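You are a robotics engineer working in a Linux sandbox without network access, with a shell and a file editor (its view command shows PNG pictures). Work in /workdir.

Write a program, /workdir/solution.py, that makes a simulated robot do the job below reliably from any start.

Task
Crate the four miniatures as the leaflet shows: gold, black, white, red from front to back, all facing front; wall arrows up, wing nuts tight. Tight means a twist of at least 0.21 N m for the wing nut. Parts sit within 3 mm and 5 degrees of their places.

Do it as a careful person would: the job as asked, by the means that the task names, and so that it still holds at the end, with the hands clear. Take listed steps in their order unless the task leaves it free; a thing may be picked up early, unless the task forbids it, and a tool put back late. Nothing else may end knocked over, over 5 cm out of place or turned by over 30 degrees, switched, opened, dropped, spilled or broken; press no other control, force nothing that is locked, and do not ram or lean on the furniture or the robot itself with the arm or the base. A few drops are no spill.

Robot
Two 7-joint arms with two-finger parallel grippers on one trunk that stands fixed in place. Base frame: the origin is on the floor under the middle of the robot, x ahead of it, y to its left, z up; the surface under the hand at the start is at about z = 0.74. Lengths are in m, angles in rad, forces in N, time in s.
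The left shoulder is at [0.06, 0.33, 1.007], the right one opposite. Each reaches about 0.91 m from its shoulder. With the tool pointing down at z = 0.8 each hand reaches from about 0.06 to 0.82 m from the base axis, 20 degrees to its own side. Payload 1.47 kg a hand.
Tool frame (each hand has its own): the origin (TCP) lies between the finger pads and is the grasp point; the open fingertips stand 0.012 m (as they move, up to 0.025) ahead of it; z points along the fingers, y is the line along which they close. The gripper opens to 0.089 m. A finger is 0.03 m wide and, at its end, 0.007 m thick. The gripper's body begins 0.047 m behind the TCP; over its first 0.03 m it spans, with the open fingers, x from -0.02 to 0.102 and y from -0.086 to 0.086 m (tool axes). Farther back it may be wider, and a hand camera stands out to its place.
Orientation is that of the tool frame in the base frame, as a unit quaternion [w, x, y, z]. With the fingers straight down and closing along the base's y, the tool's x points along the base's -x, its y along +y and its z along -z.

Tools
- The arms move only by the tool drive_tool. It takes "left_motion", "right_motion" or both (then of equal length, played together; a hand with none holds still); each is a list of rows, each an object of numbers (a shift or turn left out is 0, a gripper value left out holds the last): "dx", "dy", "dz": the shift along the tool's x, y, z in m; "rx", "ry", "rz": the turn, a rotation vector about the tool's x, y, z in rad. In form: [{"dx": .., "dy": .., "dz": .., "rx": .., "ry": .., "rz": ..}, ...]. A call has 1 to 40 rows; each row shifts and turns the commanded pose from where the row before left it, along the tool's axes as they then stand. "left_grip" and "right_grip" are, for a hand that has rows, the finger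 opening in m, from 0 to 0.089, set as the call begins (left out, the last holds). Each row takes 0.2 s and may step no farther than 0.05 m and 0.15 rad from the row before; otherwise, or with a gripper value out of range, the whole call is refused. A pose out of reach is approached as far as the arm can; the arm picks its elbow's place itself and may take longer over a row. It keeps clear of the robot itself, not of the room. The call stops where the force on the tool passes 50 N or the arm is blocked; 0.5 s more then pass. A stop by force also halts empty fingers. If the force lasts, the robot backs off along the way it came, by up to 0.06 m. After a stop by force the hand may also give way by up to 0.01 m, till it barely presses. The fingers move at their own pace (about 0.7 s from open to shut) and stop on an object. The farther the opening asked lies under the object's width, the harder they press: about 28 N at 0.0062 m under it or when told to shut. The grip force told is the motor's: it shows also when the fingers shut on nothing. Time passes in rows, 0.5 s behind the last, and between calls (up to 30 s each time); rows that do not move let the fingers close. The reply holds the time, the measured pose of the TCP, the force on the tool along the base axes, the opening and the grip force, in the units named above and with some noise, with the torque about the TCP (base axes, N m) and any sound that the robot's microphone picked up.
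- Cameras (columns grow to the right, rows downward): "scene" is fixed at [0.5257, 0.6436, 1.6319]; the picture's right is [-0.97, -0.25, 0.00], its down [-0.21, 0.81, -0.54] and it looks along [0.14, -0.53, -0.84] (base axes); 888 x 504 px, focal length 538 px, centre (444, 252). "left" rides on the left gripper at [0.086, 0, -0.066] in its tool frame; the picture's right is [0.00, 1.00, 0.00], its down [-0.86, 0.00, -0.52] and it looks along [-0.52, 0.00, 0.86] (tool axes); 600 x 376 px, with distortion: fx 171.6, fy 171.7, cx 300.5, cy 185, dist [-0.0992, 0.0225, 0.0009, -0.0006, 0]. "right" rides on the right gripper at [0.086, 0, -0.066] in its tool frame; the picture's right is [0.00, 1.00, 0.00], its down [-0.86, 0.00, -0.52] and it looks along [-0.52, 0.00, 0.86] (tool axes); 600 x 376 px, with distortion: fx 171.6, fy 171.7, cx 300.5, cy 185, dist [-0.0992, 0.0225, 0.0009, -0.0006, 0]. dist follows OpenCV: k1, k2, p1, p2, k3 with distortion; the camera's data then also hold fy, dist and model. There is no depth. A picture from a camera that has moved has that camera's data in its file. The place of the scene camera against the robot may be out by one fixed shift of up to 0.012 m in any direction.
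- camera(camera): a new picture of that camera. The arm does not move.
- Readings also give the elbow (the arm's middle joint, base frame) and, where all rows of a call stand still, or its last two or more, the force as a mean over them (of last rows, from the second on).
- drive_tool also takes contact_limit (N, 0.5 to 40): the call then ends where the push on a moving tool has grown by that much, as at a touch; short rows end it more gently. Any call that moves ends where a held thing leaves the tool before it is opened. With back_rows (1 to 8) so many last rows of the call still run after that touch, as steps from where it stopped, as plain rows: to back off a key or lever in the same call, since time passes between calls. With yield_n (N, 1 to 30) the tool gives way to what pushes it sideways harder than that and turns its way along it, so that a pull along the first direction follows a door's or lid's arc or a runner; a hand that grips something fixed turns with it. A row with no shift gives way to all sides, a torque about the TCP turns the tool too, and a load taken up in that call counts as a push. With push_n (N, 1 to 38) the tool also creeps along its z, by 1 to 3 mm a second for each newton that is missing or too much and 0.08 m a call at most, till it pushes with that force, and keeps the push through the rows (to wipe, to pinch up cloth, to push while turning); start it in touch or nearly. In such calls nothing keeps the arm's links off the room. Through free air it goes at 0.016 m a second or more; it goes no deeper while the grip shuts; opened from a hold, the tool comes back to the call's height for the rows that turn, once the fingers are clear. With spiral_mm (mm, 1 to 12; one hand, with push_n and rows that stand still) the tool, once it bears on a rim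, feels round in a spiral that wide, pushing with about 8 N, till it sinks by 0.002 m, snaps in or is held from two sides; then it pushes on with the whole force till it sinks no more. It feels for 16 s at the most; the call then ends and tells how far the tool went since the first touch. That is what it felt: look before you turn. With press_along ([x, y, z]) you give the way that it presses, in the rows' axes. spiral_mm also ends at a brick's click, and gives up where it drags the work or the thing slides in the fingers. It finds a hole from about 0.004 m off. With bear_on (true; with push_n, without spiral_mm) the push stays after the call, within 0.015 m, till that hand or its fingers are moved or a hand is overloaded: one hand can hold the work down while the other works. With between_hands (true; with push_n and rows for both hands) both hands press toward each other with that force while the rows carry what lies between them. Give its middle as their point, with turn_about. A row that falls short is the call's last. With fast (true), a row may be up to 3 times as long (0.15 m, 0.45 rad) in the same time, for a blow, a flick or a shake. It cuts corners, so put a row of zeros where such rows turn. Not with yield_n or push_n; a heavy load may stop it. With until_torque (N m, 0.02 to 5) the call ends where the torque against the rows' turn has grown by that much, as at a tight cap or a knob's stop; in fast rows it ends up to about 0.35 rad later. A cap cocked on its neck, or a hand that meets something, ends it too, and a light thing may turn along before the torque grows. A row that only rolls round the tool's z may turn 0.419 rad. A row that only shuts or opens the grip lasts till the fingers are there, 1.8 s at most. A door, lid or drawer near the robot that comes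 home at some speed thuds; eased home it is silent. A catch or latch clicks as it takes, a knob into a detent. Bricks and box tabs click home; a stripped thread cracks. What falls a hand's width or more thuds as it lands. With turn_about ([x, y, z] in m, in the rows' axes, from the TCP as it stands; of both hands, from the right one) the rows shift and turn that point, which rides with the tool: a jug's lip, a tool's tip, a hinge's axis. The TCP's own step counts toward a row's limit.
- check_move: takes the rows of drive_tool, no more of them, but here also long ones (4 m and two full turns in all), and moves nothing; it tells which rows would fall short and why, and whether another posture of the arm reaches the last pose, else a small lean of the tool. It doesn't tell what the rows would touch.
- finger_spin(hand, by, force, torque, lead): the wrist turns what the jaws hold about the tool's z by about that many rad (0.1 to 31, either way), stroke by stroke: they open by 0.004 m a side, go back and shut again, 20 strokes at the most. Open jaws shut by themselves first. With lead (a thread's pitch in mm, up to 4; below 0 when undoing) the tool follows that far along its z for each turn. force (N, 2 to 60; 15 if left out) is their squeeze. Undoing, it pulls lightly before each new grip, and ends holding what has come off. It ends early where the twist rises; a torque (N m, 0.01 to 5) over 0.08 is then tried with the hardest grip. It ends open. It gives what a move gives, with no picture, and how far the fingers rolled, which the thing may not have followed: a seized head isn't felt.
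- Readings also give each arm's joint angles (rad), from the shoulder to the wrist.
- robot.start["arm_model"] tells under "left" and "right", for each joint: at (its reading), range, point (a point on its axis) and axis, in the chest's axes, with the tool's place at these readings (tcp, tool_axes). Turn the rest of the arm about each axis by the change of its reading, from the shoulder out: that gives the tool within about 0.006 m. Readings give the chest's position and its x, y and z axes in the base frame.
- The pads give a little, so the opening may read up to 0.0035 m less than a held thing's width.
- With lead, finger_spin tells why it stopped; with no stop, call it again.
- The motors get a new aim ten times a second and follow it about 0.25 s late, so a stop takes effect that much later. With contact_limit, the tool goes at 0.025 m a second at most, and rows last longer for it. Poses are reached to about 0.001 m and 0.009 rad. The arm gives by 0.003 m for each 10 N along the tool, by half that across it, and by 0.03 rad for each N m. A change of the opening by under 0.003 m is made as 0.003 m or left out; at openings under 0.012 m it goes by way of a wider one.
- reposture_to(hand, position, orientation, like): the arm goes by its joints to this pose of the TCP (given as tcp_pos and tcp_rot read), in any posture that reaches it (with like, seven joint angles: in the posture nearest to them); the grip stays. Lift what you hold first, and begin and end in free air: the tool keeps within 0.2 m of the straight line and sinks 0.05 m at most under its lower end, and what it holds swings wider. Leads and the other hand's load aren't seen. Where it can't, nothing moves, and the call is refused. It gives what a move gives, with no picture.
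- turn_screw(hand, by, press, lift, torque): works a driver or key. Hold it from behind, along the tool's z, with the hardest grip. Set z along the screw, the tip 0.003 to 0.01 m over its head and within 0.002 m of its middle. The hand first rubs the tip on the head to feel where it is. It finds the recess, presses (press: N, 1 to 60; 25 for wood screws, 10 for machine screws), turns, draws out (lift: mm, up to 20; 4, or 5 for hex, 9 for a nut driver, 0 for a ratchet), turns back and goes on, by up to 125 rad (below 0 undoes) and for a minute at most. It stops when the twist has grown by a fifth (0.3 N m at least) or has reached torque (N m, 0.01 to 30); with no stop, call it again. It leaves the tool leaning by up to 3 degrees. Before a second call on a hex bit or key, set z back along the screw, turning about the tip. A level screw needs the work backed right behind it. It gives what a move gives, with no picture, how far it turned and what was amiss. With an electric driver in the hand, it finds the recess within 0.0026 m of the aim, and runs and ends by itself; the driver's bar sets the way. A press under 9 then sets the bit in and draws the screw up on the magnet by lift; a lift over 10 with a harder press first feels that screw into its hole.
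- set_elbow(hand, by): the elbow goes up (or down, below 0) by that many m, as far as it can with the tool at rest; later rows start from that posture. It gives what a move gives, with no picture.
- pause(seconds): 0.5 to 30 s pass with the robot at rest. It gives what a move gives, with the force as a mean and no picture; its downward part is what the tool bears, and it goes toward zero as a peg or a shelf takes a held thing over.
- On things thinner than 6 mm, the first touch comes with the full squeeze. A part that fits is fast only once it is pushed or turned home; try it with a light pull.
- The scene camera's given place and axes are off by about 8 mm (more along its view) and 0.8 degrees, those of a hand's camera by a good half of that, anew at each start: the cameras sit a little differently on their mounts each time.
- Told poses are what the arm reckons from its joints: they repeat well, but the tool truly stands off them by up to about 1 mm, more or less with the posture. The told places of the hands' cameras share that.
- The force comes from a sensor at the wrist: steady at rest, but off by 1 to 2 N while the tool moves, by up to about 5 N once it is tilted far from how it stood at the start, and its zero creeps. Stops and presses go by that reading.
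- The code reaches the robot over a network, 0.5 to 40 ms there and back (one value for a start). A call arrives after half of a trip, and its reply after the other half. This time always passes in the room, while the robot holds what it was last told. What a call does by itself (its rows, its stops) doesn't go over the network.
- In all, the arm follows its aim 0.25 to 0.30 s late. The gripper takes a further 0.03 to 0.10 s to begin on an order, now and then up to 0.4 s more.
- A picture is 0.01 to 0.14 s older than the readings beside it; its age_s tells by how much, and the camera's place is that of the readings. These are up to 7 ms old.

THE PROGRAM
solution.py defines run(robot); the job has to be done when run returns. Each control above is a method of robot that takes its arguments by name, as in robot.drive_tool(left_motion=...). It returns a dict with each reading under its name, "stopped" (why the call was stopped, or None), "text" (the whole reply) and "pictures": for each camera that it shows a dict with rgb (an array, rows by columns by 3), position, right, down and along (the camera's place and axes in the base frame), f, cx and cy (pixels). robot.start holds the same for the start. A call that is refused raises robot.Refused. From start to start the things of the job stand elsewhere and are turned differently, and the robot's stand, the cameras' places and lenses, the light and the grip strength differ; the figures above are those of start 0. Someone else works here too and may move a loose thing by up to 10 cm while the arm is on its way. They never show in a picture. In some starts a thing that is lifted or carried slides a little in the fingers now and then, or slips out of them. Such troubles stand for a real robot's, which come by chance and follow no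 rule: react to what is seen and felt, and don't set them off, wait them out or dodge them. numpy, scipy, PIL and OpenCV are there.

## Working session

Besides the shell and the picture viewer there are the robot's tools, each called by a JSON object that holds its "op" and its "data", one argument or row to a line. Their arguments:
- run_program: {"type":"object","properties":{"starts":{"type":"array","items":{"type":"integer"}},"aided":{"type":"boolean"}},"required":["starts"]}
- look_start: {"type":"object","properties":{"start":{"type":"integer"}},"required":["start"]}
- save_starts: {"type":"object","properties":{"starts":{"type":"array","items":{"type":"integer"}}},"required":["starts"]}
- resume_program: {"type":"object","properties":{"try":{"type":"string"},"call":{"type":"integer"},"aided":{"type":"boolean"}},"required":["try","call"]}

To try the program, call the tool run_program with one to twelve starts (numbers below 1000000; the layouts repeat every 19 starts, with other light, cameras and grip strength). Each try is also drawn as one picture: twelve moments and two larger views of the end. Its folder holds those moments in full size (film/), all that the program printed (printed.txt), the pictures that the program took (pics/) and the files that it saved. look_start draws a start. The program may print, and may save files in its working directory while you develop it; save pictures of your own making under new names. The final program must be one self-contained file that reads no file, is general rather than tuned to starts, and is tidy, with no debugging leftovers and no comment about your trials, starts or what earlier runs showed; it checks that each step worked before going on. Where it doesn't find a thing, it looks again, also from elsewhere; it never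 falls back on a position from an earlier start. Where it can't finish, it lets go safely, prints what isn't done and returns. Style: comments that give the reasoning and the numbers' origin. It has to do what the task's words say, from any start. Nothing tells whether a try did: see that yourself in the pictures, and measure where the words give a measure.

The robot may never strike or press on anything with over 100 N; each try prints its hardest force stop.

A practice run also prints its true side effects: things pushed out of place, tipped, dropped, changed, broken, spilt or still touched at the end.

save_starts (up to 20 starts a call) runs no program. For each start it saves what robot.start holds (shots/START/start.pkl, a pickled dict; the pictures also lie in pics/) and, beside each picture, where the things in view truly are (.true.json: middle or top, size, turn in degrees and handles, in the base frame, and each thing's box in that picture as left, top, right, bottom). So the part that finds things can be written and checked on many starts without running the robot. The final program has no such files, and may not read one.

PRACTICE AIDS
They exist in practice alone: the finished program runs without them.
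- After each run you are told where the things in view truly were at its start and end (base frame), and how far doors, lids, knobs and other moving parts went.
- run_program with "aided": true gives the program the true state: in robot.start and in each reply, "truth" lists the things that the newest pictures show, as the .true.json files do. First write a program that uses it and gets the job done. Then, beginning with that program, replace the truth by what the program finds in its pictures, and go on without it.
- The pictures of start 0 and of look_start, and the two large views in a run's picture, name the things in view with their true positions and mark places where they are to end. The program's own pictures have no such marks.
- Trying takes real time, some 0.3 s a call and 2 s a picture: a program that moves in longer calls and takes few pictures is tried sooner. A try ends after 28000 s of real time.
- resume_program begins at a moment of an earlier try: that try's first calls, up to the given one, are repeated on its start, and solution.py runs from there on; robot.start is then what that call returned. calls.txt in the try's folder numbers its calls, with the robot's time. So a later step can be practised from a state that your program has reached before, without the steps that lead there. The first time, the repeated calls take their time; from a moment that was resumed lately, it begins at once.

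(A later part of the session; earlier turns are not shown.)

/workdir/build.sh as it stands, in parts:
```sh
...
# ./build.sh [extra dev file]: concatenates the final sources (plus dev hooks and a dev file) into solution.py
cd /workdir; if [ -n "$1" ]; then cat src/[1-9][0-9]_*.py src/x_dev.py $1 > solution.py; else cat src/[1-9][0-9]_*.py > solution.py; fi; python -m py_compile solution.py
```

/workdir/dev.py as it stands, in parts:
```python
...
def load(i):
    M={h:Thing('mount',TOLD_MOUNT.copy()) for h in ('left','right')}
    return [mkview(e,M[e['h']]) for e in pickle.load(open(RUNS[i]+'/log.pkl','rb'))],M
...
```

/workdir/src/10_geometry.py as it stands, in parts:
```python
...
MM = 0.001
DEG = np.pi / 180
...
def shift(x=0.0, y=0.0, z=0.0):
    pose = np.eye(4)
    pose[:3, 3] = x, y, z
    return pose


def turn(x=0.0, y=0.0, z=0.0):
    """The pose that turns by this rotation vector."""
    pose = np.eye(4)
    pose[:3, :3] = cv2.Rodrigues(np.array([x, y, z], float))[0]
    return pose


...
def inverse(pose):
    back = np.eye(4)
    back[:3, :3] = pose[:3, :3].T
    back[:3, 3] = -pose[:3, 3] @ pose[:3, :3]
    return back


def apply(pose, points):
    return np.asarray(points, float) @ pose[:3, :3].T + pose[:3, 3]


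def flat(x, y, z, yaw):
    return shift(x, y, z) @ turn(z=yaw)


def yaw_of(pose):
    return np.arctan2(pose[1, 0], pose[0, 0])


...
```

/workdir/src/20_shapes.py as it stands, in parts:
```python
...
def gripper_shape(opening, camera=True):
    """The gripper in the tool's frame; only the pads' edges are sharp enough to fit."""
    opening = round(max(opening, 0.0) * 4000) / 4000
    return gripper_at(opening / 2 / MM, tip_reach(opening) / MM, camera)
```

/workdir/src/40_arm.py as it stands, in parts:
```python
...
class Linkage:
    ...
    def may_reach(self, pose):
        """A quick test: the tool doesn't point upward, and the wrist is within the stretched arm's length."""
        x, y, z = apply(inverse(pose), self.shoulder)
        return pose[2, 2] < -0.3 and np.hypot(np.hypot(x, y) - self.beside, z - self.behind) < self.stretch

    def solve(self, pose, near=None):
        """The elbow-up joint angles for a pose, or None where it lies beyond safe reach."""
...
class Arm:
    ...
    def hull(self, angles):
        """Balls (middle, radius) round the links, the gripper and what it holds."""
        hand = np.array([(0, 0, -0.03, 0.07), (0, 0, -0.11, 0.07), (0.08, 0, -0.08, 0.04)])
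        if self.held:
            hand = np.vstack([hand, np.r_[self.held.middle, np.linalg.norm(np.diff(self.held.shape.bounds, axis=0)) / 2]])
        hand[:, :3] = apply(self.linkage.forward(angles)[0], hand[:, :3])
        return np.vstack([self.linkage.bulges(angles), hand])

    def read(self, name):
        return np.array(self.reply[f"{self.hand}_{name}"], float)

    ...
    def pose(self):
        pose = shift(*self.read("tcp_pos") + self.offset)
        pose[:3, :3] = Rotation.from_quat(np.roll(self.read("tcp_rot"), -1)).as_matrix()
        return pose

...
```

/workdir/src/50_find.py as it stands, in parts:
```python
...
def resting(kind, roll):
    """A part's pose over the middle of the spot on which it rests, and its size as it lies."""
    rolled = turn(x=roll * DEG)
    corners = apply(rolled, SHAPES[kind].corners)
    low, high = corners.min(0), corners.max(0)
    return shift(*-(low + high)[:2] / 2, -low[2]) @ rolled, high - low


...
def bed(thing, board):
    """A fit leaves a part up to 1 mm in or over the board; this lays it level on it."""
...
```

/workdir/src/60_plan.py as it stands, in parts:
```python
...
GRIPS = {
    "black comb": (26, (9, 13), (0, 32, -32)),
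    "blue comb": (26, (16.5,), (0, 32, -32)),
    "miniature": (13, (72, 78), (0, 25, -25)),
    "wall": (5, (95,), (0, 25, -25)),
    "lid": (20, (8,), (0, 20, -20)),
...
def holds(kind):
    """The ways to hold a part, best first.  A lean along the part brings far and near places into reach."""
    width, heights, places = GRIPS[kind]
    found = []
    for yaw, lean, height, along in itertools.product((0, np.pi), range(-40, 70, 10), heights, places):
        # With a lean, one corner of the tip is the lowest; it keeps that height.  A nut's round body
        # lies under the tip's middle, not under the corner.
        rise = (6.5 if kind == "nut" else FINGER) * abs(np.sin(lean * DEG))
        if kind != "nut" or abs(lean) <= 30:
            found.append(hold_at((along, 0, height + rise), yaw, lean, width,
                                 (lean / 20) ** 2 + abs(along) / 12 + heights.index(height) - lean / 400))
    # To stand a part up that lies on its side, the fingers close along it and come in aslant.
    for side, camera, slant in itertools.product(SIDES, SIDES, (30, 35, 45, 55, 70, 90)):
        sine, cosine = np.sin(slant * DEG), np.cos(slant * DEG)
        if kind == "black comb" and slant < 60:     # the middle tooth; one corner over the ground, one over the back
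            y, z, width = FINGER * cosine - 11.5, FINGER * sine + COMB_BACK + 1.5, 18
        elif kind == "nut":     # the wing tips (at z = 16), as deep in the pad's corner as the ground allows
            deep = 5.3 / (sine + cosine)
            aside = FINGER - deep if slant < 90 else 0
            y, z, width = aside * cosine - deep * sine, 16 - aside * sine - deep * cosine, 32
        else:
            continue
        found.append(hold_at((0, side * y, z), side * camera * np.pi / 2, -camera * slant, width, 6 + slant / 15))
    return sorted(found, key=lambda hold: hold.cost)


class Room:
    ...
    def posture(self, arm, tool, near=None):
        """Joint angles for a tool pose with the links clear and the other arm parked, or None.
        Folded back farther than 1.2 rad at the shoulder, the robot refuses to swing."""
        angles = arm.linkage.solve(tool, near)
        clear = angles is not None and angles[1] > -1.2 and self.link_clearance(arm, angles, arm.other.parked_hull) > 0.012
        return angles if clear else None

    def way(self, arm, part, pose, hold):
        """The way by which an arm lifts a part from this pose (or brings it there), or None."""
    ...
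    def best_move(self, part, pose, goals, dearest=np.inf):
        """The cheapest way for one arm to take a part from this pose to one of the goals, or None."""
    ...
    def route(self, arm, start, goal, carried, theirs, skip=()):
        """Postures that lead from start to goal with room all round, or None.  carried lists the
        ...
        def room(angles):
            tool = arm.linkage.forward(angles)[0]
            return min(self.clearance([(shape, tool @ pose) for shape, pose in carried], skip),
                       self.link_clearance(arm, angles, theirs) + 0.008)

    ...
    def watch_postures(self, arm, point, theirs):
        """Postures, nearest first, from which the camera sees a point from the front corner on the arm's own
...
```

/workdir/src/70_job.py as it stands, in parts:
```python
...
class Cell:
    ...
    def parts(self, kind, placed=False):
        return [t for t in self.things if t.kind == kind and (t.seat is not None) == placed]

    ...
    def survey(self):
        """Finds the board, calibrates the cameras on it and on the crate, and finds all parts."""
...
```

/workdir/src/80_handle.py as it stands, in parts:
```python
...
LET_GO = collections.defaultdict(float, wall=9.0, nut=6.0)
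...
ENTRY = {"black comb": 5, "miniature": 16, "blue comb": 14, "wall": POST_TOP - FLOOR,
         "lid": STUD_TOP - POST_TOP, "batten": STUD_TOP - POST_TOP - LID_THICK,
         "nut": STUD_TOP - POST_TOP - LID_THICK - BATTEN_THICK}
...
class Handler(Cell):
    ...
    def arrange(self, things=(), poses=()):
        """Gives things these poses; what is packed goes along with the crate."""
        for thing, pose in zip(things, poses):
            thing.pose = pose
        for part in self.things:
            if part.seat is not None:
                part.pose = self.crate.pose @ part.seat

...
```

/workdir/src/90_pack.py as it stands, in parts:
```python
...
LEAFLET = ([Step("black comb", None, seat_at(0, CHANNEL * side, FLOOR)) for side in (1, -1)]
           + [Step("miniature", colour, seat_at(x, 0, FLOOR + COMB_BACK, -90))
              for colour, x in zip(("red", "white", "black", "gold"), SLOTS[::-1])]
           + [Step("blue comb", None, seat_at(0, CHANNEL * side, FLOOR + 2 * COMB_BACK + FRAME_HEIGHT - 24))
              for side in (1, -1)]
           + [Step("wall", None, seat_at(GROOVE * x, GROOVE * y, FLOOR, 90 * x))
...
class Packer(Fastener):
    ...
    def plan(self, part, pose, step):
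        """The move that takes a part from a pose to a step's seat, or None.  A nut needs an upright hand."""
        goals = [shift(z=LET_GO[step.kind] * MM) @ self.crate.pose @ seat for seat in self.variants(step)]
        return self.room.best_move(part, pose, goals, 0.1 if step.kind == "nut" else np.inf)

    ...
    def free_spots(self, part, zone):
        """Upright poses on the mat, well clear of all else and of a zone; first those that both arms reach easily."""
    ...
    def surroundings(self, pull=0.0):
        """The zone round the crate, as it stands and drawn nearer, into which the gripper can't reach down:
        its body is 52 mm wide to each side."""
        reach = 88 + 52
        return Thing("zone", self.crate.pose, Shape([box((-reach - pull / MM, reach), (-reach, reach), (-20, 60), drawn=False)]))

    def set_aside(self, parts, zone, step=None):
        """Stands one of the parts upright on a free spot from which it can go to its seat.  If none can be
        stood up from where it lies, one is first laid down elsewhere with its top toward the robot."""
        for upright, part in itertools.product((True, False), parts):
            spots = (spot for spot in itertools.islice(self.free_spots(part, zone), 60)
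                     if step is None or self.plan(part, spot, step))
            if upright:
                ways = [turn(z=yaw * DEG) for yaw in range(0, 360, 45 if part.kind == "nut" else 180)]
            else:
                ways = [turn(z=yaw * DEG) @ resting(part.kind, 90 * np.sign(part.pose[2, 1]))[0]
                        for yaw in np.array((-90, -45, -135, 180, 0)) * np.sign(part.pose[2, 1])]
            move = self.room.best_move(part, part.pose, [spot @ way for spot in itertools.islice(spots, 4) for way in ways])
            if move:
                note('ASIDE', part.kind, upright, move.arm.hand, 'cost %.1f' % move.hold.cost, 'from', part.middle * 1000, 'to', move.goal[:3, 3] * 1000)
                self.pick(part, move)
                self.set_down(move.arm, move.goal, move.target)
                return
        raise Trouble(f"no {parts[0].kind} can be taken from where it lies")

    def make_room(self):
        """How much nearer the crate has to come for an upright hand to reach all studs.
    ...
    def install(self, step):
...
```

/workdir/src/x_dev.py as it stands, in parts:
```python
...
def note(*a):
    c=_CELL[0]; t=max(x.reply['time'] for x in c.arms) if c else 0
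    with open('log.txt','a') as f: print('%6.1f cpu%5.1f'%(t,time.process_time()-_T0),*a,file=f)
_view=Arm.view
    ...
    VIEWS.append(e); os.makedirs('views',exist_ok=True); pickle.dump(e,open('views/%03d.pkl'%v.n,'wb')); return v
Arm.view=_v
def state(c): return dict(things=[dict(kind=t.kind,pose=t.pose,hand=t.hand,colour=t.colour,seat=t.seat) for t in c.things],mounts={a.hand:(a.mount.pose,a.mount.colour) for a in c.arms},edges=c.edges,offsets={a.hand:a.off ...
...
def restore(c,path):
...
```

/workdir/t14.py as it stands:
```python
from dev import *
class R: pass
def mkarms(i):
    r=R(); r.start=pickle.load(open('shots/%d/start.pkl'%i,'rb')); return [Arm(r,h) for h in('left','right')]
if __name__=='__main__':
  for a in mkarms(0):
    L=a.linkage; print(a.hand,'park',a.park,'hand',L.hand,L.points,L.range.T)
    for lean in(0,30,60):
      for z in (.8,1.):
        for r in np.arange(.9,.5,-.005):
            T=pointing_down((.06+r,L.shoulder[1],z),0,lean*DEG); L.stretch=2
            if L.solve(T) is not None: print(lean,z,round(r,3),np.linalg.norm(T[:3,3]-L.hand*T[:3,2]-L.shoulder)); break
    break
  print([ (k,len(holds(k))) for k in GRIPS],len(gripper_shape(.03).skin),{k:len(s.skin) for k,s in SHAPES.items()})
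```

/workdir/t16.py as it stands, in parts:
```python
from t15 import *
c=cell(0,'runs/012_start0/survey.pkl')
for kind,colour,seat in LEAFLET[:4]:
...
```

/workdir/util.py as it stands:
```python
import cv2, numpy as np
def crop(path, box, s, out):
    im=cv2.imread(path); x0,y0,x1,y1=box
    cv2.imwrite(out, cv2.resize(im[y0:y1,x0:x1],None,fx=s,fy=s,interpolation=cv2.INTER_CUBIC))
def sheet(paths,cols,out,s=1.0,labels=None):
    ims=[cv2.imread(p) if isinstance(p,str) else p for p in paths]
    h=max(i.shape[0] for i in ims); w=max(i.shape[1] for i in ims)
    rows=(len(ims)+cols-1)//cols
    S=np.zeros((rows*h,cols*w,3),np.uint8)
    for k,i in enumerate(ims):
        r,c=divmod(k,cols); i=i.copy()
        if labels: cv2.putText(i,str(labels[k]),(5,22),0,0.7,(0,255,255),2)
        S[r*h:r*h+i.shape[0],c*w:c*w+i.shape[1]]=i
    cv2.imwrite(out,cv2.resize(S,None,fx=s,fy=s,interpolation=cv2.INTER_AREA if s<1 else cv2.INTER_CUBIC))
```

```bash
cd /workdir && python - <<'EOF'
s=open('src/90_pack.py').read()
s=s.replace('''        for upright, part in itertools.product((True, False), parts):
''','''        for upright, part in [(True, p) for p in parts] + [(False, p) for p in parts if abs(p.pose[2, 1]) > 0.7]:
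''')
open('src/90_pack.py','w').write(s)
EOF
cat > t15.py <<'EOF'
# offline planning test: t15.py RUNDIR... (uses survey.pkl)
from t14 import *
exec(open('src/x_dev.py').read().replace("with open('log.txt','a') as f: print(","print(").replace(",file=f)",")").replace("Arm.view=_v",""))
import dev; dev.note=lambda *a: print(*a) if a[0][0]!=' ' else None
def cell(i,path):
    r=R(); r.start=pickle.load(open('shots/%d/start.pkl'%(i%19),'rb')); c=Packer(r); restore(c,path); return c
class Dry(Packer):
    def pick(s,p,m): s.p=p; p.move=m
    def set_down(s,arm,goal,way): s.p.pose=goal
    def look_closer(s,p): p.vague=False
    def leave(s,*a): pass
    def start_thread(s,*a): pass
    def screw_down(s,arm,p): arm.move=arm.swing=lambda *a,**k: True
    def insert(s,p,m,seat):
        a=m.arm; a.held=p; p.hand=a.hand; p.pose=inverse(m.hold.pose)
        low=a.linkage.solve(m.target.poses[0],m.target.angles); th=np.vstack([a.hull(m.target.angles),a.hull(low)]); pt=apply(m.goal,(0,0,(ENTRY[p.kind]-LET_GO[p.kind])*MM))
        for q in itertools.islice(s.room.watch_postures(a.other,pt,th),4):
            r=s.room.route(a.other,a.other.park,q,[(gripper_shape(.04),np.eye(4))],a.hull(m.target.angles))
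            if r: break
        else: p.kind=='nut' or print('   NO WATCH')
        a.held=p.hand=None; p.seat=seat; s.arrange()
    def drag(s,p,o):
        m=s.room.best_move(p,p.pose,[shift(*o)@p.pose]); print('   drag',m and (m.arm.hand,m.hold.cost,m.source.opening,len(m.source.poses),len(m.target.poses))); s.arrange([s.crate],[shift(*o)@s.crate.pose])
if __name__=='__main__':
  for d in sys.argv[1:]:
    c=cell(int(d.split('start')[1]),d+'/survey.pkl'); c.__class__=Dry; print('layout',d); t0=time.time()
    for t in c.things:
        if t.kind in GRIPS or t.kind=='crate': bed(t,c.board)
    for k,step in enumerate(LEAFLET):
        try:
            if k==8: pull=c.make_room()
            if k==9 and pull: c.drag(c.parts('wall',True)[0],(-pull,0,0))
            c.install(step)
        except Exception as e: print('  FAIL',step[0],traceback.format_exc()[-300:])
    if pull: c.drag(c.parts('lid',True)[0],(pull,0,0))
    print('cpu %.0f'%(time.time()-t0))
EOF
(python t15.py runs/012_start3 runs/012_start0 runs/012_start15 > /tmp/a.txt &  python t15.py runs/012_start9 runs/012_start8 runs/012_start12 > /tmp/b.txt; wait); grep -hv "MOVE \(black\|mini\|blue\|wall\|lid\)" /tmp/a.txt /tmp/b.txt
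```

```text
layout runs/012_start3
   NO WATCH
   NO WATCH
PULL 0.0
ASIDE batten True right cost 0.0 from [349.21 -15.32 753.32] to [ 447.08 -175.49  747.87]
MOVE batten None right cost 0.0 lean 0 open 0.032 0.032 11 5 from [297.28 -15.31 753.17]
MOVE batten None right cost 0.0 lean 0 open 0.032 0.032 11 5 from [ 447.06 -175.48  753.87]
MOVE nut None right cost 0.0 lean 0 open 0.017 0.017 5 5 from [ 327.62 -320.56  756.76]
ASIDE nut False right cost 10.7 from [ 387.47 -490.57  745.75] to [ 447.08 -166.48  754.35]
ASIDE nut False right cost 8.0 from [ 447.06 -175.48  754.37] to [ 447.08 -166.48  754.35]
ASIDE nut False right cost 8.0 from [ 447.06 -175.48  754.37] to [ 447.08 -166.48  754.35]
ASIDE nut False right cost 8.0 from [ 447.06 -175.48  754.37] to [ 447.08 -166.48  754.35]
  FAIL nut Traceback (most recent call last):
  File "/workdir/t15.py", line 33, in <module>
    c.install(step)
    ~~~~~~~~~^^^^^^
  File "solution", line 1927, in install
  File "solution", line 1924, in choose
dev.Trouble: no nut can be brought to its place

ASIDE nut False right cost 8.0 from [ 447.06 -175.48  754.37] to [ 447.08 -166.48  754.35]
ASIDE nut False right cost 8.0 from [ 447.06 -175.48  754.37] to [ 447.08 -166.48  754.35]
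ASIDE nut False right cost 8.0 from [ 447.06 -175.48  754.37] to [ 447.08 -166.48  754.35]
ASIDE nut False right cost 8.0 from [ 447.06 -175.48  754.37] to [ 447.08 -166.48  754.35]
  FAIL nut Traceback (most recent call last):
  File "/workdir/t15.py", line 33, in <module>
    c.install(step)
    ~~~~~~~~~^^^^^^
  File "solution", line 1927, in install
  File "solution", line 1924, in choose
dev.Trouble: no nut can be brought to its place

ASIDE nut False right cost 8.0 from [ 447.06 -175.48  754.37] to [ 447.08 -166.48  754.35]
ASIDE nut False right cost 8.0 from [ 447.06 -175.48  754.37] to [ 447.08 -166.48  754.35]
ASIDE nut False right cost 8.0 from [ 447.06 -175.48  754.37] to [ 447.08 -166.48  754.35]
ASIDE nut False right cost 8.0 from [ 447.06 -175.48  754.37] to [ 447.08 -166.48  754.35]
  FAIL nut Traceback (most recent call last):
  File "/workdir/t15.py", line 33, in <module>
    c.install(step)
    ~~~~~~~~~^^^^^^
  File "solution", line 1927, in install
  File "solution", line 1924, in choose
dev.Trouble: no nut can be brought to its place

cpu 81
layout runs/012_start0
PULL 0.06
ASIDE batten True right cost 0.0 from [499.24  34.95 753.95] to [ 437.01 -205.11  747.91]
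   drag ('left', 0.0, np.float64(0.019), 10, 10)
MOVE batten None right cost 0.0 lean 0 open 0.032 0.032 5 6 from [ 436.99 -205.11  753.91]
MOVE batten None right cost 0.0 lean 0 open 0.032 0.032 11 5 from [407.89  25.65 752.58]
ASIDE nut False right cost 10.7 from [ 517.86 -429.35  746.21] to [ 443.38 -151.48  754.4 ]
ASIDE nut False right cost 8.0 from [ 437.02 -145.11  754.38] to [ 446.02 -145.11  754.4 ]
ASIDE nut False right cost 8.0 from [ 437.02 -145.11  754.38] to [ 446.02 -145.11  754.4 ]
ASIDE nut False right cost 8.0 from [ 437.02 -145.11  754.38] to [ 446.02 -145.11  754.4 ]
  FAIL nut Traceback (most recent call last):
  File "/workdir/t15.py", line 33, in <module>
    c.install(step)
    ~~~~~~~~~^^^^^^
  File "solution", line 1927, in install
  File "solution", line 1924, in choose
dev.Trouble: no nut can be brought to its place

ASIDE nut False right cost 8.0 from [ 437.02 -145.11  754.38] to [ 446.02 -145.11  754.4 ]
ASIDE nut False right cost 8.0 from [ 437.02 -145.11  754.38] to [ 446.02 -145.11  754.4 ]
ASIDE nut False right cost 8.0 from [ 437.02 -145.11  754.38] to [ 446.02 -145.11  754.4 ]
ASIDE nut False right cost 8.0 from [ 437.02 -145.11  754.38] to [ 446.02 -145.11  754.4 ]
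  FAIL nut Traceback (most recent call last):
  File "/workdir/t15.py", line 33, in <module>
    c.install(step)
    ~~~~~~~~~^^^^^^
  File "solution", line 1927, in install
  File "solution", line 1924, in choose
dev.Trouble: no nut can be brought to its place

ASIDE nut False right cost 8.0 from [ 437.02 -145.11  754.38] to [ 446.02 -145.11  754.4 ]
ASIDE nut False right cost 8.0 from [ 437.02 -145.11  754.38] to [ 446.02 -145.11  754.4 ]
ASIDE nut False right cost 8.0 from [ 437.02 -145.11  754.38] to [ 446.02 -145.11  754.4 ]
ASIDE nut False right cost 8.0 from [ 437.02 -145.11  754.38] to [ 446.02 -145.11  754.4 ]
  FAIL nut Traceback (most recent call last):
  File "/workdir/t15.py", line 33, in <module>
    c.install(step)
    ~~~~~~~~~^^^^^^
  File "solution", line 1927, in install
  File "solution", line 1924, in choose
dev.Trouble: no nut can be brought to its place

ASIDE nut False right cost 8.0 from [ 437.02 -145.11  754.38] to [ 446.02 -145.11  754.4 ]
ASIDE nut False right cost 8.0 from [ 437.02 -145.11  754.38] to [ 446.02 -145.11  754.4 ]
ASIDE nut False right cost 8.0 from [ 437.02 -145.11  754.38] to [ 446.02 -145.11  754.4 ]
ASIDE nut False right cost 8.0 from [ 437.02 -145.11  754.38] to [ 446.02 -145.11  754.4 ]
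  FAIL nut Traceback (most recent call last):
  File "/workdir/t15.py", line 33, in <module>
    c.install(step)
    ~~~~~~~~~^^^^^^
  File "solution", line 1927, in install
  File "solution", line 1924, in choose
dev.Trouble: no nut can be brought to its place

   drag ('left', 0.0, np.float64(0.034), 5, 5)
cpu 103
layout runs/012_start15
PULL 0.03
  FAIL wall Traceback (most recent call last):
  File "/workdir/t15.py", line 31, in <module>
    if k==8: pull=c.make_room()
                  ~~~~~~~~~~~^^
  File "solution", line 1907, in make_room
  File "solution", line 1890, in set_aside
dev.Trouble: no batten can be taken from where it lies

  FAIL wall Traceback (most recent call last):
  File "/workdir/t15.py", line 32, in <module>
    if k==9 and pull: c.drag(c.parts('wall',True)[0],(-pull,0,0))
                             ~~~~~~~~~~~~~~~~~~~~^^^
IndexError: list index out of range

MOVE batten None left cost 0.0 lean 0 open 0.032 0.032 11 5 from [396.02  85.7  754.49]
  FAIL batten raceback (most recent call last):
  File "/workdir/t15.py", line 33, in <module>
    c.install(step)
    ~~~~~~~~~^^^^^^
  File "solution", line 1927, in install
  File "solution", line 1923, in choose
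  File "solution", line 1890, in set_aside
dev.Trouble: no batten can be taken from where it lies

ASIDE nut False right cost 9.0 from [ 483.78 -252.93  755.03] to [ 455.6  -134.23  754.71]
ASIDE nut False right cost 8.0 from [ 446.6  -134.25  754.71] to [ 455.6  -134.23  754.71]
ASIDE nut False right cost 8.0 from [ 446.6  -134.25  754.71] to [ 455.6  -134.23  754.71]
ASIDE nut False right cost 8.0 from [ 446.6  -134.25  754.71] to [ 455.6  -134.23  754.71]
  FAIL nut Traceback (most recent call last):
  File "/workdir/t15.py", line 33, in <module>
    c.install(step)
    ~~~~~~~~~^^^^^^
  File "solution", line 1927, in install
  File "solution", line 1924, in choose
dev.Trouble: no nut can be brought to its place

ASIDE nut False right cost 8.0 from [ 446.6  -134.25  754.71] to [ 455.6  -134.23  754.71]
ASIDE nut False right cost 8.0 from [ 446.6  -134.25  754.71] to [ 455.6  -134.23  754.71]
ASIDE nut False right cost 8.0 from [ 446.6  -134.25  754.71] to [ 455.6  -134.23  754.71]
ASIDE nut False right cost 8.0 from [ 446.6  -134.25  754.71] to [ 455.6  -134.23  754.71]
  FAIL nut Traceback (most recent call last):
  File "/workdir/t15.py", line 33, in <module>
    c.install(step)
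    ~~~~~~~~~^^^^^^
  File "solution", line 1927, in install
  File "solution", line 1924, in choose
dev.Trouble: no nut can be brought to its place

ASIDE nut False right cost 8.0 from [ 446.6  -134.25  754.71] to [ 455.6  -134.23  754.71]
ASIDE nut False right cost 8.0 from [ 446.6  -134.25  754.71] to [ 455.6  -134.23  754.71]
ASIDE nut False right cost 8.0 from [ 446.6  -134.25  754.71] to [ 455.6  -134.23  754.71]
ASIDE nut False right cost 8.0 from [ 446.6  -134.25  754.71] to [ 455.6  -134.23  754.71]
  FAIL nut Traceback (most recent call last):
  File "/workdir/t15.py", line 33, in <module>
    c.install(step)
    ~~~~~~~~~^^^^^^
  File "solution", line 1927, in install
  File "solution", line 1924, in choose
dev.Trouble: no nut can be brought to its place

ASIDE nut False right cost 8.0 from [ 446.6  -134.25  754.71] to [ 455.6  -134.23  754.71]
ASIDE nut False right cost 8.0 from [ 446.6  -134.25  754.71] to [ 455.6  -134.23  754.71]
ASIDE nut False right cost 8.0 from [ 446.6  -134.25  754.71] to [ 455.6  -134.23  754.71]
ASIDE nut False right cost 8.0 from [ 446.6  -134.25  754.71] to [ 455.6  -134.23  754.71]
  FAIL nut Traceback (most recent call last):
  File "/workdir/t15.py", line 33, in <module>
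    c.install(step)
    ~~~~~~~~~^^^^^^
  File "solution", line 1927, in install
  File "solution", line 1924, in choose
dev.Trouble: no nut can be brought to its place

   drag ('left', 0.0, np.float64(0.034), 5, 5)
cpu 148
layout runs/012_start9
PULL 0.12
ASIDE batten True right cost 0.0 from [474.55  76.53 752.95] to [ 487.46 -153.73  746.77]
ASIDE batten True right cost 0.0 from [540.   102.32 752.96] to [ 627.44 -113.67  746.76]
   drag ('left', 0.0, np.float64(0.019), 10, 10)
MOVE batten None left cost 0.0 lean 0 open 0.032 0.032 5 5 from [ 487.46 -153.73  752.77]
MOVE batten None right cost 0.0 lean 0 open 0.032 0.032 11 5 from [ 627.44 -113.68  752.76]
ASIDE nut False right cost 8.0 from [ 562.6  -249.35  754.67] to [ 496.46 -153.73  753.27]
ASIDE nut False right cost 8.0 from [ 487.46 -153.73  753.27] to [ 496.46 -153.73  753.27]
ASIDE nut False right cost 8.0 from [ 487.46 -153.73  753.27] to [ 496.46 -153.73  753.27]
ASIDE nut False right cost 8.0 from [ 487.46 -153.73  753.27] to [ 496.46 -153.73  753.27]
  FAIL nut Traceback (most recent call last):
  File "/workdir/t15.py", line 33, in <module>
    c.install(step)
    ~~~~~~~~~^^^^^^
  File "solution", line 1927, in install
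  File "solution", line 1924, in choose
dev.Trouble: no nut can be brought to its place

ASIDE nut False right cost 8.0 from [ 487.46 -153.73  753.27] to [ 496.46 -153.73  753.27]
ASIDE nut False right cost 8.0 from [ 487.46 -153.73  753.27] to [ 496.46 -153.73  753.27]
ASIDE nut False right cost 8.0 from [ 487.46 -153.73  753.27] to [ 496.46 -153.73  753.27]
ASIDE nut False right cost 8.0 from [ 487.46 -153.73  753.27] to [ 496.46 -153.73  753.27]
  FAIL nut Traceback (most recent call last):
  File "/workdir/t15.py", line 33, in <module>
    c.install(step)
    ~~~~~~~~~^^^^^^
  File "solution", line 1927, in install
  File "solution", line 1924, in choose
dev.Trouble: no nut can be brought to its place

ASIDE nut False right cost 8.0 from [ 487.46 -153.73  753.27] to [ 496.46 -153.73  753.27]
ASIDE nut False right cost 8.0 from [ 487.46 -153.73  753.27] to [ 496.46 -153.73  753.27]
ASIDE nut False right cost 8.0 from [ 487.46 -153.73  753.27] to [ 496.46 -153.73  753.27]
ASIDE nut False right cost 8.0 from [ 487.46 -153.73  753.27] to [ 496.46 -153.73  753.27]
  FAIL nut Traceback (most recent call last):
  File "/workdir/t15.py", line 33, in <module>
    c.install(step)
    ~~~~~~~~~^^^^^^
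  File "solution", line 1927, in install
  File "solution", line 1924, in choose
dev.Trouble: no nut can be brought to its place

ASIDE nut False right cost 8.0 from [ 487.46 -153.73  753.27] to [ 496.46 -153.73  753.27]
ASIDE nut False right cost 8.0 from [ 487.46 -153.73  753.27] to [ 496.46 -153.73  753.27]
ASIDE nut False right cost 8.0 from [ 487.46 -153.73  753.27] to [ 496.46 -153.73  753.27]
ASIDE nut False right cost 8.0 from [ 487.46 -153.73  753.27] to [ 496.46 -153.73  753.27]
  FAIL nut Traceback (most recent call last):
  File "/workdir/t15.py", line 33, in <module>
    c.install(step)
    ~~~~~~~~~^^^^^^
  File "solution", line 1927, in install
  File "solution", line 1924, in choose
dev.Trouble: no nut can be brought to its place

   drag ('left', 0.0, np.float64(0.034), 5, 5)
cpu 113
layout runs/012_start8
PULL 0.0
ASIDE batten True right cost 0.0 from [349.01  35.47 753.87] to [ 447.18 -144.38  748.28]
MOVE batten None right cost 0.0 lean 0 open 0.032 0.032 11 5 from [ 447.17 -144.38  754.28]
MOVE batten None left cost 5.2 lean 0 open 0.032 0.032 11 5 from [275.17 224.83 753.5 ]
MOVE nut None right cost 0.0 lean 0 open 0.017 0.017 5 5 from [ 327.21 -319.47  757.28]
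ASIDE nut False right cost 9.7 from [ 330.43 -426.67  746.25] to [ 456.17 -144.37  754.79]
ASIDE nut False right cost 8.0 from [ 447.17 -144.38  754.78] to [ 456.17 -144.37  754.79]
ASIDE nut False right cost 8.0 from [ 447.17 -144.38  754.78] to [ 456.17 -144.37  754.79]
ASIDE nut False right cost 8.0 from [ 447.17 -144.38  754.78] to [ 456.17 -144.37  754.79]
  FAIL nut Traceback (most recent call last):
  File "/workdir/t15.py", line 33, in <module>
    c.install(step)
    ~~~~~~~~~^^^^^^
  File "solution", line 1927, in install
  File "solution", line 1924, in choose
dev.Trouble: no nut can be brought to its place

ASIDE nut False right cost 8.0 from [ 447.17 -144.38  754.78] to [ 456.17 -144.37  754.79]
ASIDE nut False right cost 8.0 from [ 447.17 -144.38  754.78] to [ 456.17 -144.37  754.79]
ASIDE nut False right cost 8.0 from [ 447.17 -144.38  754.78] to [ 456.17 -144.37  754.79]
ASIDE nut False right cost 8.0 from [ 447.17 -144.38  754.78] to [ 456.17 -144.37  754.79]
  FAIL nut Traceback (most recent call last):
  File "/workdir/t15.py", line 33, in <module>
    c.install(step)
    ~~~~~~~~~^^^^^^
  File "solution", line 1927, in install
  File "solution", line 1924, in choose
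dev.Trouble: no nut can be brought to its place

ASIDE nut False right cost 8.0 from [ 447.17 -144.38  754.78] to [ 456.17 -144.37  754.79]
ASIDE nut False right cost 8.0 from [ 447.17 -144.38  754.78] to [ 456.17 -144.37  754.79]
ASIDE nut False right cost 8.0 from [ 447.17 -144.38  754.78] to [ 456.17 -144.37  754.79]
ASIDE nut False right cost 8.0 from [ 447.17 -144.38  754.78] to [ 456.17 -144.37  754.79]
  FAIL nut Traceback (most recent call last):
  File "/workdir/t15.py", line 33, in <module>
    c.install(step)
    ~~~~~~~~~^^^^^^
  File "solution", line 1927, in install
  File "solution", line 1924, in choose
dev.Trouble: no nut can be brought to its place

cpu 81
layout runs/012_start12
PULL 0.0
ASIDE batten True right cost 0.0 from [449.11 -14.57 753.05] to [ 467.24 -174.42  747.15]
MOVE batten None right cost 0.0 lean 0 open 0.032 0.032 11 5 from [397.19 -14.74 753.03]
MOVE batten None right cost 0.0 lean 0 open 0.032 0.032 11 5 from [ 467.24 -174.41  753.15]
MOVE nut None right cost 0.0 lean 0 open 0.017 0.017 5 5 from [ 427.18 -420.    756.63]
ASIDE nut False right cost 9.7 from [ 455.79 -365.12  753.99] to [ 436.24 -154.42  753.63]
ASIDE nut False right cost 8.0 from [ 427.24 -154.42  753.63] to [ 436.24 -154.42  753.63]
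ASIDE nut False right cost 8.0 from [ 427.24 -154.42  753.63] to [ 436.24 -154.42  753.63]
ASIDE nut False right cost 8.0 from [ 427.24 -154.42  753.63] to [ 436.24 -154.42  753.63]
  FAIL nut Traceback (most recent call last):
  File "/workdir/t15.py", line 33, in <module>
    c.install(step)
    ~~~~~~~~~^^^^^^
  File "solution", line 1927, in install
  File "solution", line 1924, in choose
dev.Trouble: no nut can be brought to its place

ASIDE nut False right cost 8.0 from [ 427.24 -154.42  753.63] to [ 436.24 -154.42  753.63]
ASIDE nut False right cost 8.0 from [ 427.24 -154.42  753.63] to [ 436.24 -154.42  753.63]
ASIDE nut False right cost 8.0 from [ 427.24 -154.42  753.63] to [ 436.24 -154.42  753.63]
ASIDE nut False right cost 8.0 from [ 427.24 -154.42  753.63] to [ 436.24 -154.42  753.63]
  FAIL nut Traceback (most recent call last):
  File "/workdir/t15.py", line 33, in <module>
    c.install(step)
    ~~~~~~~~~^^^^^^
  File "solution", line 1927, in install
  File "solution", line 1924, in choose
dev.Trouble: no nut can be brought to its place

ASIDE nut False right cost 8.0 from [ 427.24 -154.42  753.63] to [ 436.24 -154.42  753.63]
ASIDE nut False right cost 8.0 from [ 427.24 -154.42  753.63] to [ 436.24 -154.42  753.63]
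ASIDE nut False right cost 8.0 from [ 427.24 -154.42  753.63] to [ 436.24 -154.42  753.63]
ASIDE nut False right cost 8.0 from [ 427.24 -154.42  753.63] to [ 436.24 -154.42  753.63]
  FAIL nut Traceback (most recent call last):
  File "/workdir/t15.py", line 33, in <module>
    c.install(step)
    ~~~~~~~~~^^^^^^
  File "solution", line 1927, in install
  File "solution", line 1924, in choose
dev.Trouble: no nut can be brought to its place

cpu 82
```

```bash
cd /workdir && python - <<'EOF'
def sub(path,a,b):
    s=open(path).read(); assert s.count(a)==1,(path,a); open(path,'w').write(s.replace(a,b))
sub('src/60_plan.py','width, 6 + slant / 15))','width, 6 + abs(slant - 45) / 15))')
sub('src/90_pack.py','''            if upright:
                ways = [turn(z=yaw * DEG) for yaw in range(0, 360, 45 if part.kind == "nut" else 180)]
            else:
                ways = [turn(z=yaw * DEG) @ resting(part.kind, 90 * np.sign(part.pose[2, 1]))[0]
                        for yaw in np.array((-90, -45, -135, 180, 0)) * np.sign(part.pose[2, 1])]
            move = self.room.best_move(part, part.pose, [spot @ way for spot in itertools.islice(spots, 4) for way in ways])
''','''            side = np.round(part.pose[2, 1])
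            if not upright:
                rest, yaws = resting(part.kind, 90 * side)[0], side * np.array((-90, -45, -135, 180, 0))
            elif part.kind == "nut" and side:
                # Quite upright, it would have the fingers in the mat; from a tilt of 20 degrees it rights itself.
                rest, yaws = shift(z=4.5 * MM) @ turn(x=20 * DEG * side), side * np.array((90, 45, 135, 0, 180, -90))
            else:
                rest, yaws = np.eye(4), (0, 180, 90, -90) if part.kind == "nut" else (0, 180)
            goals = [spot @ turn(z=yaw * DEG) @ rest for spot in itertools.islice(spots, 4) for yaw in yaws]
            move = self.room.best_move(part, part.pose, goals)
''')
sub('t15.py',"s.p.pose=goal","s.p.pose=goal if abs(goal[2,2]-.94)>.02 else flat(*goal[:2,3],s.board.pose[2,3],yaw_of(goal))")
sub('t15.py',"except Exception as e: print('  FAIL',step[0],traceback.format_exc()[-300:])","except Exception as e: print('  FAIL',step[0],repr(e) if isinstance(e,Trouble) else traceback.format_exc()[-300:]); break")
EOF
(python t15.py runs/012_start3 runs/012_start0 > /tmp/a.txt &  python t15.py runs/012_start9 runs/012_start8 runs/012_start12 > /tmp/b.txt; wait); grep -hv "MOVE \(black\|mini\|blue\|wall\|lid\|batt\)" /tmp/a.txt /tmp/b.txt | cut -c1-110 | head -70
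```

```text
layout runs/012_start3
   NO WATCH
   NO WATCH
PULL 0.0
ASIDE batten True right cost 0.0 from [349.21 -15.32 753.32] to [ 447.08 -175.49  747.87]
MOVE nut None right cost 0.0 lean 0 open 0.017 0.017 5 5 from [ 327.62 -320.56  756.76]
ASIDE nut True right cost 6.0 from [ 429.5  -472.33  745.94] to [ 447.07 -175.48  752.37]
MOVE nut None right cost 0.0 lean 0 open 0.017 0.017 11 5 from [ 447.07 -175.48  756.55]
ASIDE nut True right cost 6.0 from [ 362.15 -391.02  754.99] to [ 447.07 -175.48  752.37]
MOVE nut None right cost 0.0 lean 0 open 0.017 0.017 11 5 from [ 447.07 -175.48  756.55]
ASIDE nut False right cost 7.7 from [ 387.47 -490.57  745.75] to [ 447.08 -166.48  754.35]
ASIDE nut True right cost 6.0 from [ 447.06 -175.48  754.37] to [ 447.07 -175.48  752.37]
MOVE nut None right cost 0.0 lean 0 open 0.017 0.017 11 5 from [ 447.07 -175.48  756.55]
cpu 19
layout runs/012_start0
PULL 0.06
ASIDE batten True right cost 0.0 from [499.24  34.95 753.95] to [ 437.01 -205.11  747.91]
   drag ('left', 0.0, np.float64(0.019), 10, 10)
ASIDE nut True right cost 6.7 from [ 598.75 -244.5   754.75] to [ 437.02 -145.11  752.38]
MOVE nut None right cost 0.0 lean 0 open 0.017 0.017 11 5 from [ 437.02 -145.11  757.14]
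ASIDE nut True right cost 9.0 from [ 594.02 -214.82  754.97] to [ 437.02 -145.11  752.38]
MOVE nut None left cost 0.0 lean 0 open 0.017 0.017 11 5 from [ 437.02 -145.11  757.14]
ASIDE nut True right cost 9.0 from [ 495.74 -320.08  755.01] to [ 437.02 -145.11  752.38]
MOVE nut None right cost 0.0 lean 0 open 0.017 0.017 11 5 from [ 437.02 -145.11  757.14]
ASIDE nut False right cost 7.7 from [ 517.86 -429.35  746.21] to [ 443.38 -151.48  754.4 ]
ASIDE nut True right cost 6.0 from [ 437.02 -145.11  754.38] to [ 437.02 -145.11  752.38]
MOVE nut None right cost 0.0 lean 0 open 0.017 0.017 11 5 from [ 437.02 -145.11  757.14]
   drag ('left', 0.0, np.float64(0.034), 5, 5)
cpu 14
layout runs/012_start9
PULL 0.12
ASIDE batten True right cost 0.0 from [474.55  76.53 752.95] to [ 487.46 -153.73  746.77]
ASIDE batten True right cost 0.0 from [540.   102.32 752.96] to [ 627.44 -113.67  746.76]
   drag ('left', 0.0, np.float64(0.019), 10, 10)
ASIDE nut True right cost 6.0 from [ 562.6  -249.35  754.67] to [ 487.46 -153.73  751.27]
MOVE nut None right cost 0.0 lean 0 open 0.017 0.017 5 5 from [ 487.46 -153.73  755.92]
  FAIL nut Trouble('no nut can be taken from where it lies')
   drag ('left', 0.0, np.float64(0.034), 5, 5)
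cpu 11
layout runs/012_start8
PULL 0.0
ASIDE batten True right cost 0.0 from [349.01  35.47 753.87] to [ 447.18 -144.38  748.28]
MOVE nut None right cost 0.0 lean 0 open 0.017 0.017 5 5 from [ 327.21 -319.47  757.28]
ASIDE nut True right cost 6.7 from [ 330.43 -426.67  746.25] to [ 447.18 -144.38  752.78]
MOVE nut None right cost 0.0 lean 0 open 0.017 0.017 11 6 from [ 447.18 -144.38  757.01]
ASIDE nut False right cost 9.0 from [ 348.28 -242.39  754.7 ] to [ 456.17 -144.37  754.79]
ASIDE nut True right cost 6.0 from [ 447.17 -144.38  754.78] to [ 447.18 -144.38  752.78]
MOVE nut None right cost 0.0 lean 0 open 0.017 0.017 11 5 from [ 447.18 -144.38  757.01]
ASIDE nut False right cost 9.0 from [ 364.49 -330.68  754.84] to [ 456.17 -144.37  754.79]
ASIDE nut True right cost 6.0 from [ 447.17 -144.38  754.78] to [ 447.18 -144.38  752.78]
MOVE nut None right cost 0.0 lean 0 open 0.017 0.017 11 5 from [ 447.18 -144.38  757.01]
cpu 19
layout runs/012_start12
PULL 0.0
ASIDE batten True right cost 0.0 from [449.11 -14.57 753.05] to [ 467.24 -174.42  747.15]
MOVE nut None right cost 0.0 lean 0 open 0.017 0.017 5 5 from [ 427.18 -420.    756.63]
ASIDE nut True right cost 6.7 from [ 455.79 -365.12  753.99] to [ 427.24 -154.42  751.63]
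MOVE nut None left cost 0.0 lean 0 open 0.017 0.017 11 5 from [ 427.24 -154.42  756.08]
ASIDE nut True right cost 6.0 from [ 424.57 -309.55  754.11] to [ 427.24 -154.42  751.63]
MOVE nut None right cost 0.0 lean 0 open 0.017 0.017 11 5 from [ 427.24 -154.42  756.08]
  FAIL nut Trouble('no nut can be taken from where it lies')
cpu 10
```

```bash
cd /workdir && cat > t19.py <<'EOF'
from t15 import *
import dev
d=sys.argv[1]; c=cell(int(d.split('start')[1]),d+'/survey.pkl'); c.__class__=Dry; dev.note=lambda *a:None
for t in c.things:
    if t.kind in GRIPS or t.kind=='crate': bed(t,c.board)
try:
    for k,step in enumerate(LEAFLET):
        if k==8: pull=c.make_room()
        if k==9 and pull: c.drag(c.parts('wall',True)[0],(-pull,0,0))
        c.install(step)
except Trouble as e: print(k,e)
print('crate',c.crate.pose[:3,3],'board',c.board.pose[:3,3],c.edges)
kind=step.kind if k!=8 else 'batten'
for p in c.parts(kind):
    print(p.middle*1e3,'x',p.pose[:3,0],'y',p.pose[:3,1],'z',p.pose[:3,2])
    for a in c.arms:
        print('  ',a.hand,[ (round(h.cost,1),'W' if c.room.way(a,p,p.pose,h) else 'P' if c.room.posture(a,p.pose@h.pose) is not None else 'r') for h in holds(kind) if a.linkage.may_reach(p.pose@h.pose)][:14])
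g=shift(z=LET_GO[kind]*MM)@c.crate.pose@step.seat
for a in c.arms: print('goal',a.hand,[('W' if c.room.way(a,p,g,h) else 'P' if c.room.posture(a,g@h.pose) is not None else 'r') for h in holds(kind)[:2]])
for s in itertools.islice(c.free_spots(p,c.surroundings()),0,60,10): print(s[:3,3],bool(c.plan(p,s,step)),end='')
EOF
python t19.py runs/012_start9; echo; python t19.py runs/012_start12; echo;  python t19.py runs/012_start15
```

```text
   drag ('left', 0.0, np.float64(0.019), 10, 10)
16 no nut can be taken from where it lies
crate [0.57 0.09 0.75] board [0.63 0.09 0.75] [np.float64(-0.21199999999999986), np.float64(-0.5919999999999997)]
[ 635.33 -370.92  745.54] x [ 0.    1.   -0.04] y [0.24 0.04 0.97] z [ 0.97 -0.01 -0.24]
   left []
   right [(9.0, 'P'), (9.0, 'r')]
[ 598.66 -363.5   744.47] x [-0.19 -0.98  0.03] y [0.04 0.02 1.  ] z [-0.98  0.19  0.03]
   left []
   right [(6.0, 'P'), (6.0, 'P'), (6.7, 'P'), (6.7, 'r'), (6.7, 'P'), (6.7, 'r'), (7.0, 'P'), (7.0, 'r'), (7.7, 'P'), (7.7, 'P'), (9.0, 'P'), (9.0, 'P')]
[ 574.13 -175.61  754.27] x [-0.07  1.    0.05] y [ 0.15 -0.04  0.99] z [ 0.99  0.07 -0.15]
   left []
   right [(7.7, 'P'), (7.7, 'r'), (9.0, 'P'), (9.0, 'r')]
goal left ['W', 'W']
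goal right ['r', 'r']
[ 0.49 -0.15  0.75] True[ 0.51 -0.13  0.75] True[ 0.51 -0.25  0.75] False[ 0.49 -0.31  0.75] False[ 0.55 -0.11  0.75] True[ 0.57 -0.15  0.75] True
18 no nut can be taken from where it lies
crate [ 0.59 -0.01  0.75] board [ 0.53 -0.01  0.75] [np.float64(-0.21599999999999986), np.float64(-0.5999999999999998)]
[ 531.2  -460.45  744.66] x [-0.91 -0.4   0.12] y [0.05 0.18 0.98] z [-0.41  0.9  -0.15]
   left []
   right [(6.0, 'P'), (6.0, 'P'), (6.7, 'P'), (6.7, 'P'), (6.7, 'P'), (6.7, 'P'), (7.0, 'P'), (7.0, 'P'), (7.7, 'P'), (7.7, 'P'), (9.0, 'P'), (9.0, 'P')]
goal left ['r', 'r']
goal right ['W', 'W']
[ 0.43 -0.15  0.75] True[ 0.45 -0.21  0.75] True[ 0.41 -0.09  0.75] True[ 0.39 -0.13  0.75] True[ 0.39 -0.09  0.75] True[ 0.51 -0.17  0.75] True
8 no batten can be taken from where it lies
crate [0.58 0.09 0.75] board [0.53 0.09 0.75] [np.float64(-0.21199999999999986), np.float64(-0.5999999999999998)]
[396.02  85.7  754.49] x [-0.  1.  0.] y [-1. -0.  0.] z [ 0. -0.  1.]
   left [(0.0, 'W'), (0.0, 'W'), (0.2, 'W'), (0.2, 'W'), (0.3, 'W'), (0.3, 'W'), (0.9, 'W'), (0.9, 'W'), (1.1, 'W'), (1.1, 'W'), (2.2, 'W'), (2.2, 'W'), (2.3, 'W'), (2.3, 'W')]
   right [(0.0, 'W'), (0.0, 'W'), (0.2, 'W'), (0.2, 'W'), (0.3, 'W'), (0.3, 'W'), (0.9, 'W'), (0.9, 'W'), (1.1, 'W'), (1.1, 'W'), (2.2, 'W'), (2.2, 'W'), (2.3, 'W'), (2.3, 'W')]
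[470.13  98.02 754.46] x [0.02 1.   0.  ] y [-1.    0.02  0.  ] z [ 0. -0.  1.]
   left [(0.0, 'P'), (0.0, 'P'), (0.2, 'P'), (0.2, 'r'), (0.3, 'r'), (0.3, 'P'), (0.9, 'r'), (0.9, 'r'), (1.1, 'r'), (1.1, 'r'), (2.2, 'r'), (2.2, 'r'), (2.3, 'r'), (2.3, 'r')]
   right [(0.0, 'P'), (0.0, 'P'), (0.2, 'P'), (0.2, 'r'), (0.3, 'r'), (0.3, 'P'), (0.9, 'r'), (0.9, 'r'), (1.1, 'r'), (1.1, 'r'), (2.2, 'r'), (2.2, 'r'), (2.3, 'r'), (2.3, 'r')]
goal left ['P', 'P']
goal right ['P', 'P']
[ 0.47 -0.13  0.75] False[ 0.49 -0.07  0.75] False[ 0.55 -0.09  0.75] False
```

```bash
cd /workdir && python - <<'EOF'
import json,glob
for i in range(19):
    seen={}
    for f in glob.glob('shots/%d/pics/*.true.json'%i):
        d=json.load(open(f)); d=d if isinstance(d,list) else d.get('things',d)
        for t in d:
            if 'nut' in t.get('name',''): seen[tuple(t['middle'])]=t
    print(i,[(k[2],v.get('size')) for k,v in seen.items()])
print(t); print(list(seen.values())[:1])
EOF
```

```text
Traceback (most recent call last):
  File "<stdin>", line 7, in <module>
KeyError: 'middle'
```

```bash
cd /workdir && f=$(ls shots/3/pics/*.true.json | head -1); python - <<EOF
import json,glob
d=json.load(open('$f')); d=d if isinstance(d,list) else d.get('things',d)
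print(d[-1])
for i in range(19):
    seen={}
    for f in glob.glob('shots/%d/pics/*.true.json'%i):
        d=json.load(open(f)); d=d if isinstance(d,list) else d.get('things',d)
        for t in d:
            if 'nut' in t.get('name',''): seen[tuple(t.get('middle_m',t.get('pos',t.get('position',[0,0,0]))))]=t
    print(i,[(k[2],[x for kk,x in v.items() if 'size' in kk]) for k,v in seen.items()])
EOF
```

```text
{'name': 'wing nut', 'centre': [0.431, -0.471, 0.747], 'size': [0.032, 0.014, 0.018], 'yaw': -83.0, 'tilt': 90, 'foot_top_z': [0.74, 0.754], 'box': [2, 122, 33, 134]}
0 [(0, [[0.032, 0.014, 0.018]])]
1 [(0, [[0.032, 0.014, 0.018]])]
2 [(0, [[0.032, 0.014, 0.018]])]
3 [(0, [[0.032, 0.014, 0.018]])]
4 [(0, [[0.032, 0.014, 0.018]])]
5 [(0, [[0.032, 0.014, 0.018]])]
6 [(0, [[0.032, 0.014, 0.018]])]
7 [(0, [[0.032, 0.014, 0.018]])]
8 [(0, [[0.032, 0.014, 0.018]])]
9 [(0, [[0.032, 0.014, 0.018]])]
10 [(0, [[0.032, 0.014, 0.018]])]
11 [(0, [[0.032, 0.014, 0.018]])]
12 [(0, [[0.032, 0.014, 0.018]])]
13 [(0, [[0.032, 0.014, 0.018]])]
14 [(0, [[0.032, 0.014, 0.018]])]
15 [(0, [[0.032, 0.014, 0.018]])]
16 [(0, [[0.032, 0.014, 0.018]])]
17 [(0, [[0.032, 0.014, 0.018]])]
18 [(0, [[0.032, 0.014, 0.018]])]
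```

```bash
cd /workdir && python - <<EOF
import json,glob
for i in range(19):
    seen={}
    for f in glob.glob('shots/%d/pics/*.true.json'%i):
        d=json.load(open(f)); d=d if isinstance(d,list) else d.get('things',d)
        for t in d:
            if 'nut' in t.get('name',''): seen[tuple(t['centre'])]=t
    print(i,' '.join('[%d t%s %d-%d]'%(k[2]*1000,v.get('tilt',0),v['foot_top_z'][0]*1000,v['foot_top_z'][1]*1000) for k,v in seen.items()))
EOF
```

```text
0 [756 t90 749-763]
1 [756 t90 749-763]
2 [747 t90 740-754]
3 [747 t90 740-754]
4 [755 t90 744-767]
5 [758 t0 749-767]
6 [756 t90 749-763]
7 [748 t84 734-761]
8 [747 t90 740-754]
9 [756 t90 749-763]
10 [756 t90 749-763]
11 [756 t90 749-763]
12 [756 t90 749-763]
13 [746 t90 735-758]
14 [755 t90 744-767]
15 [756 t90 749-763]
16 [758 t0 749-767]
17 [758 t0 749-767]
18 [755 t90 744-767]
```

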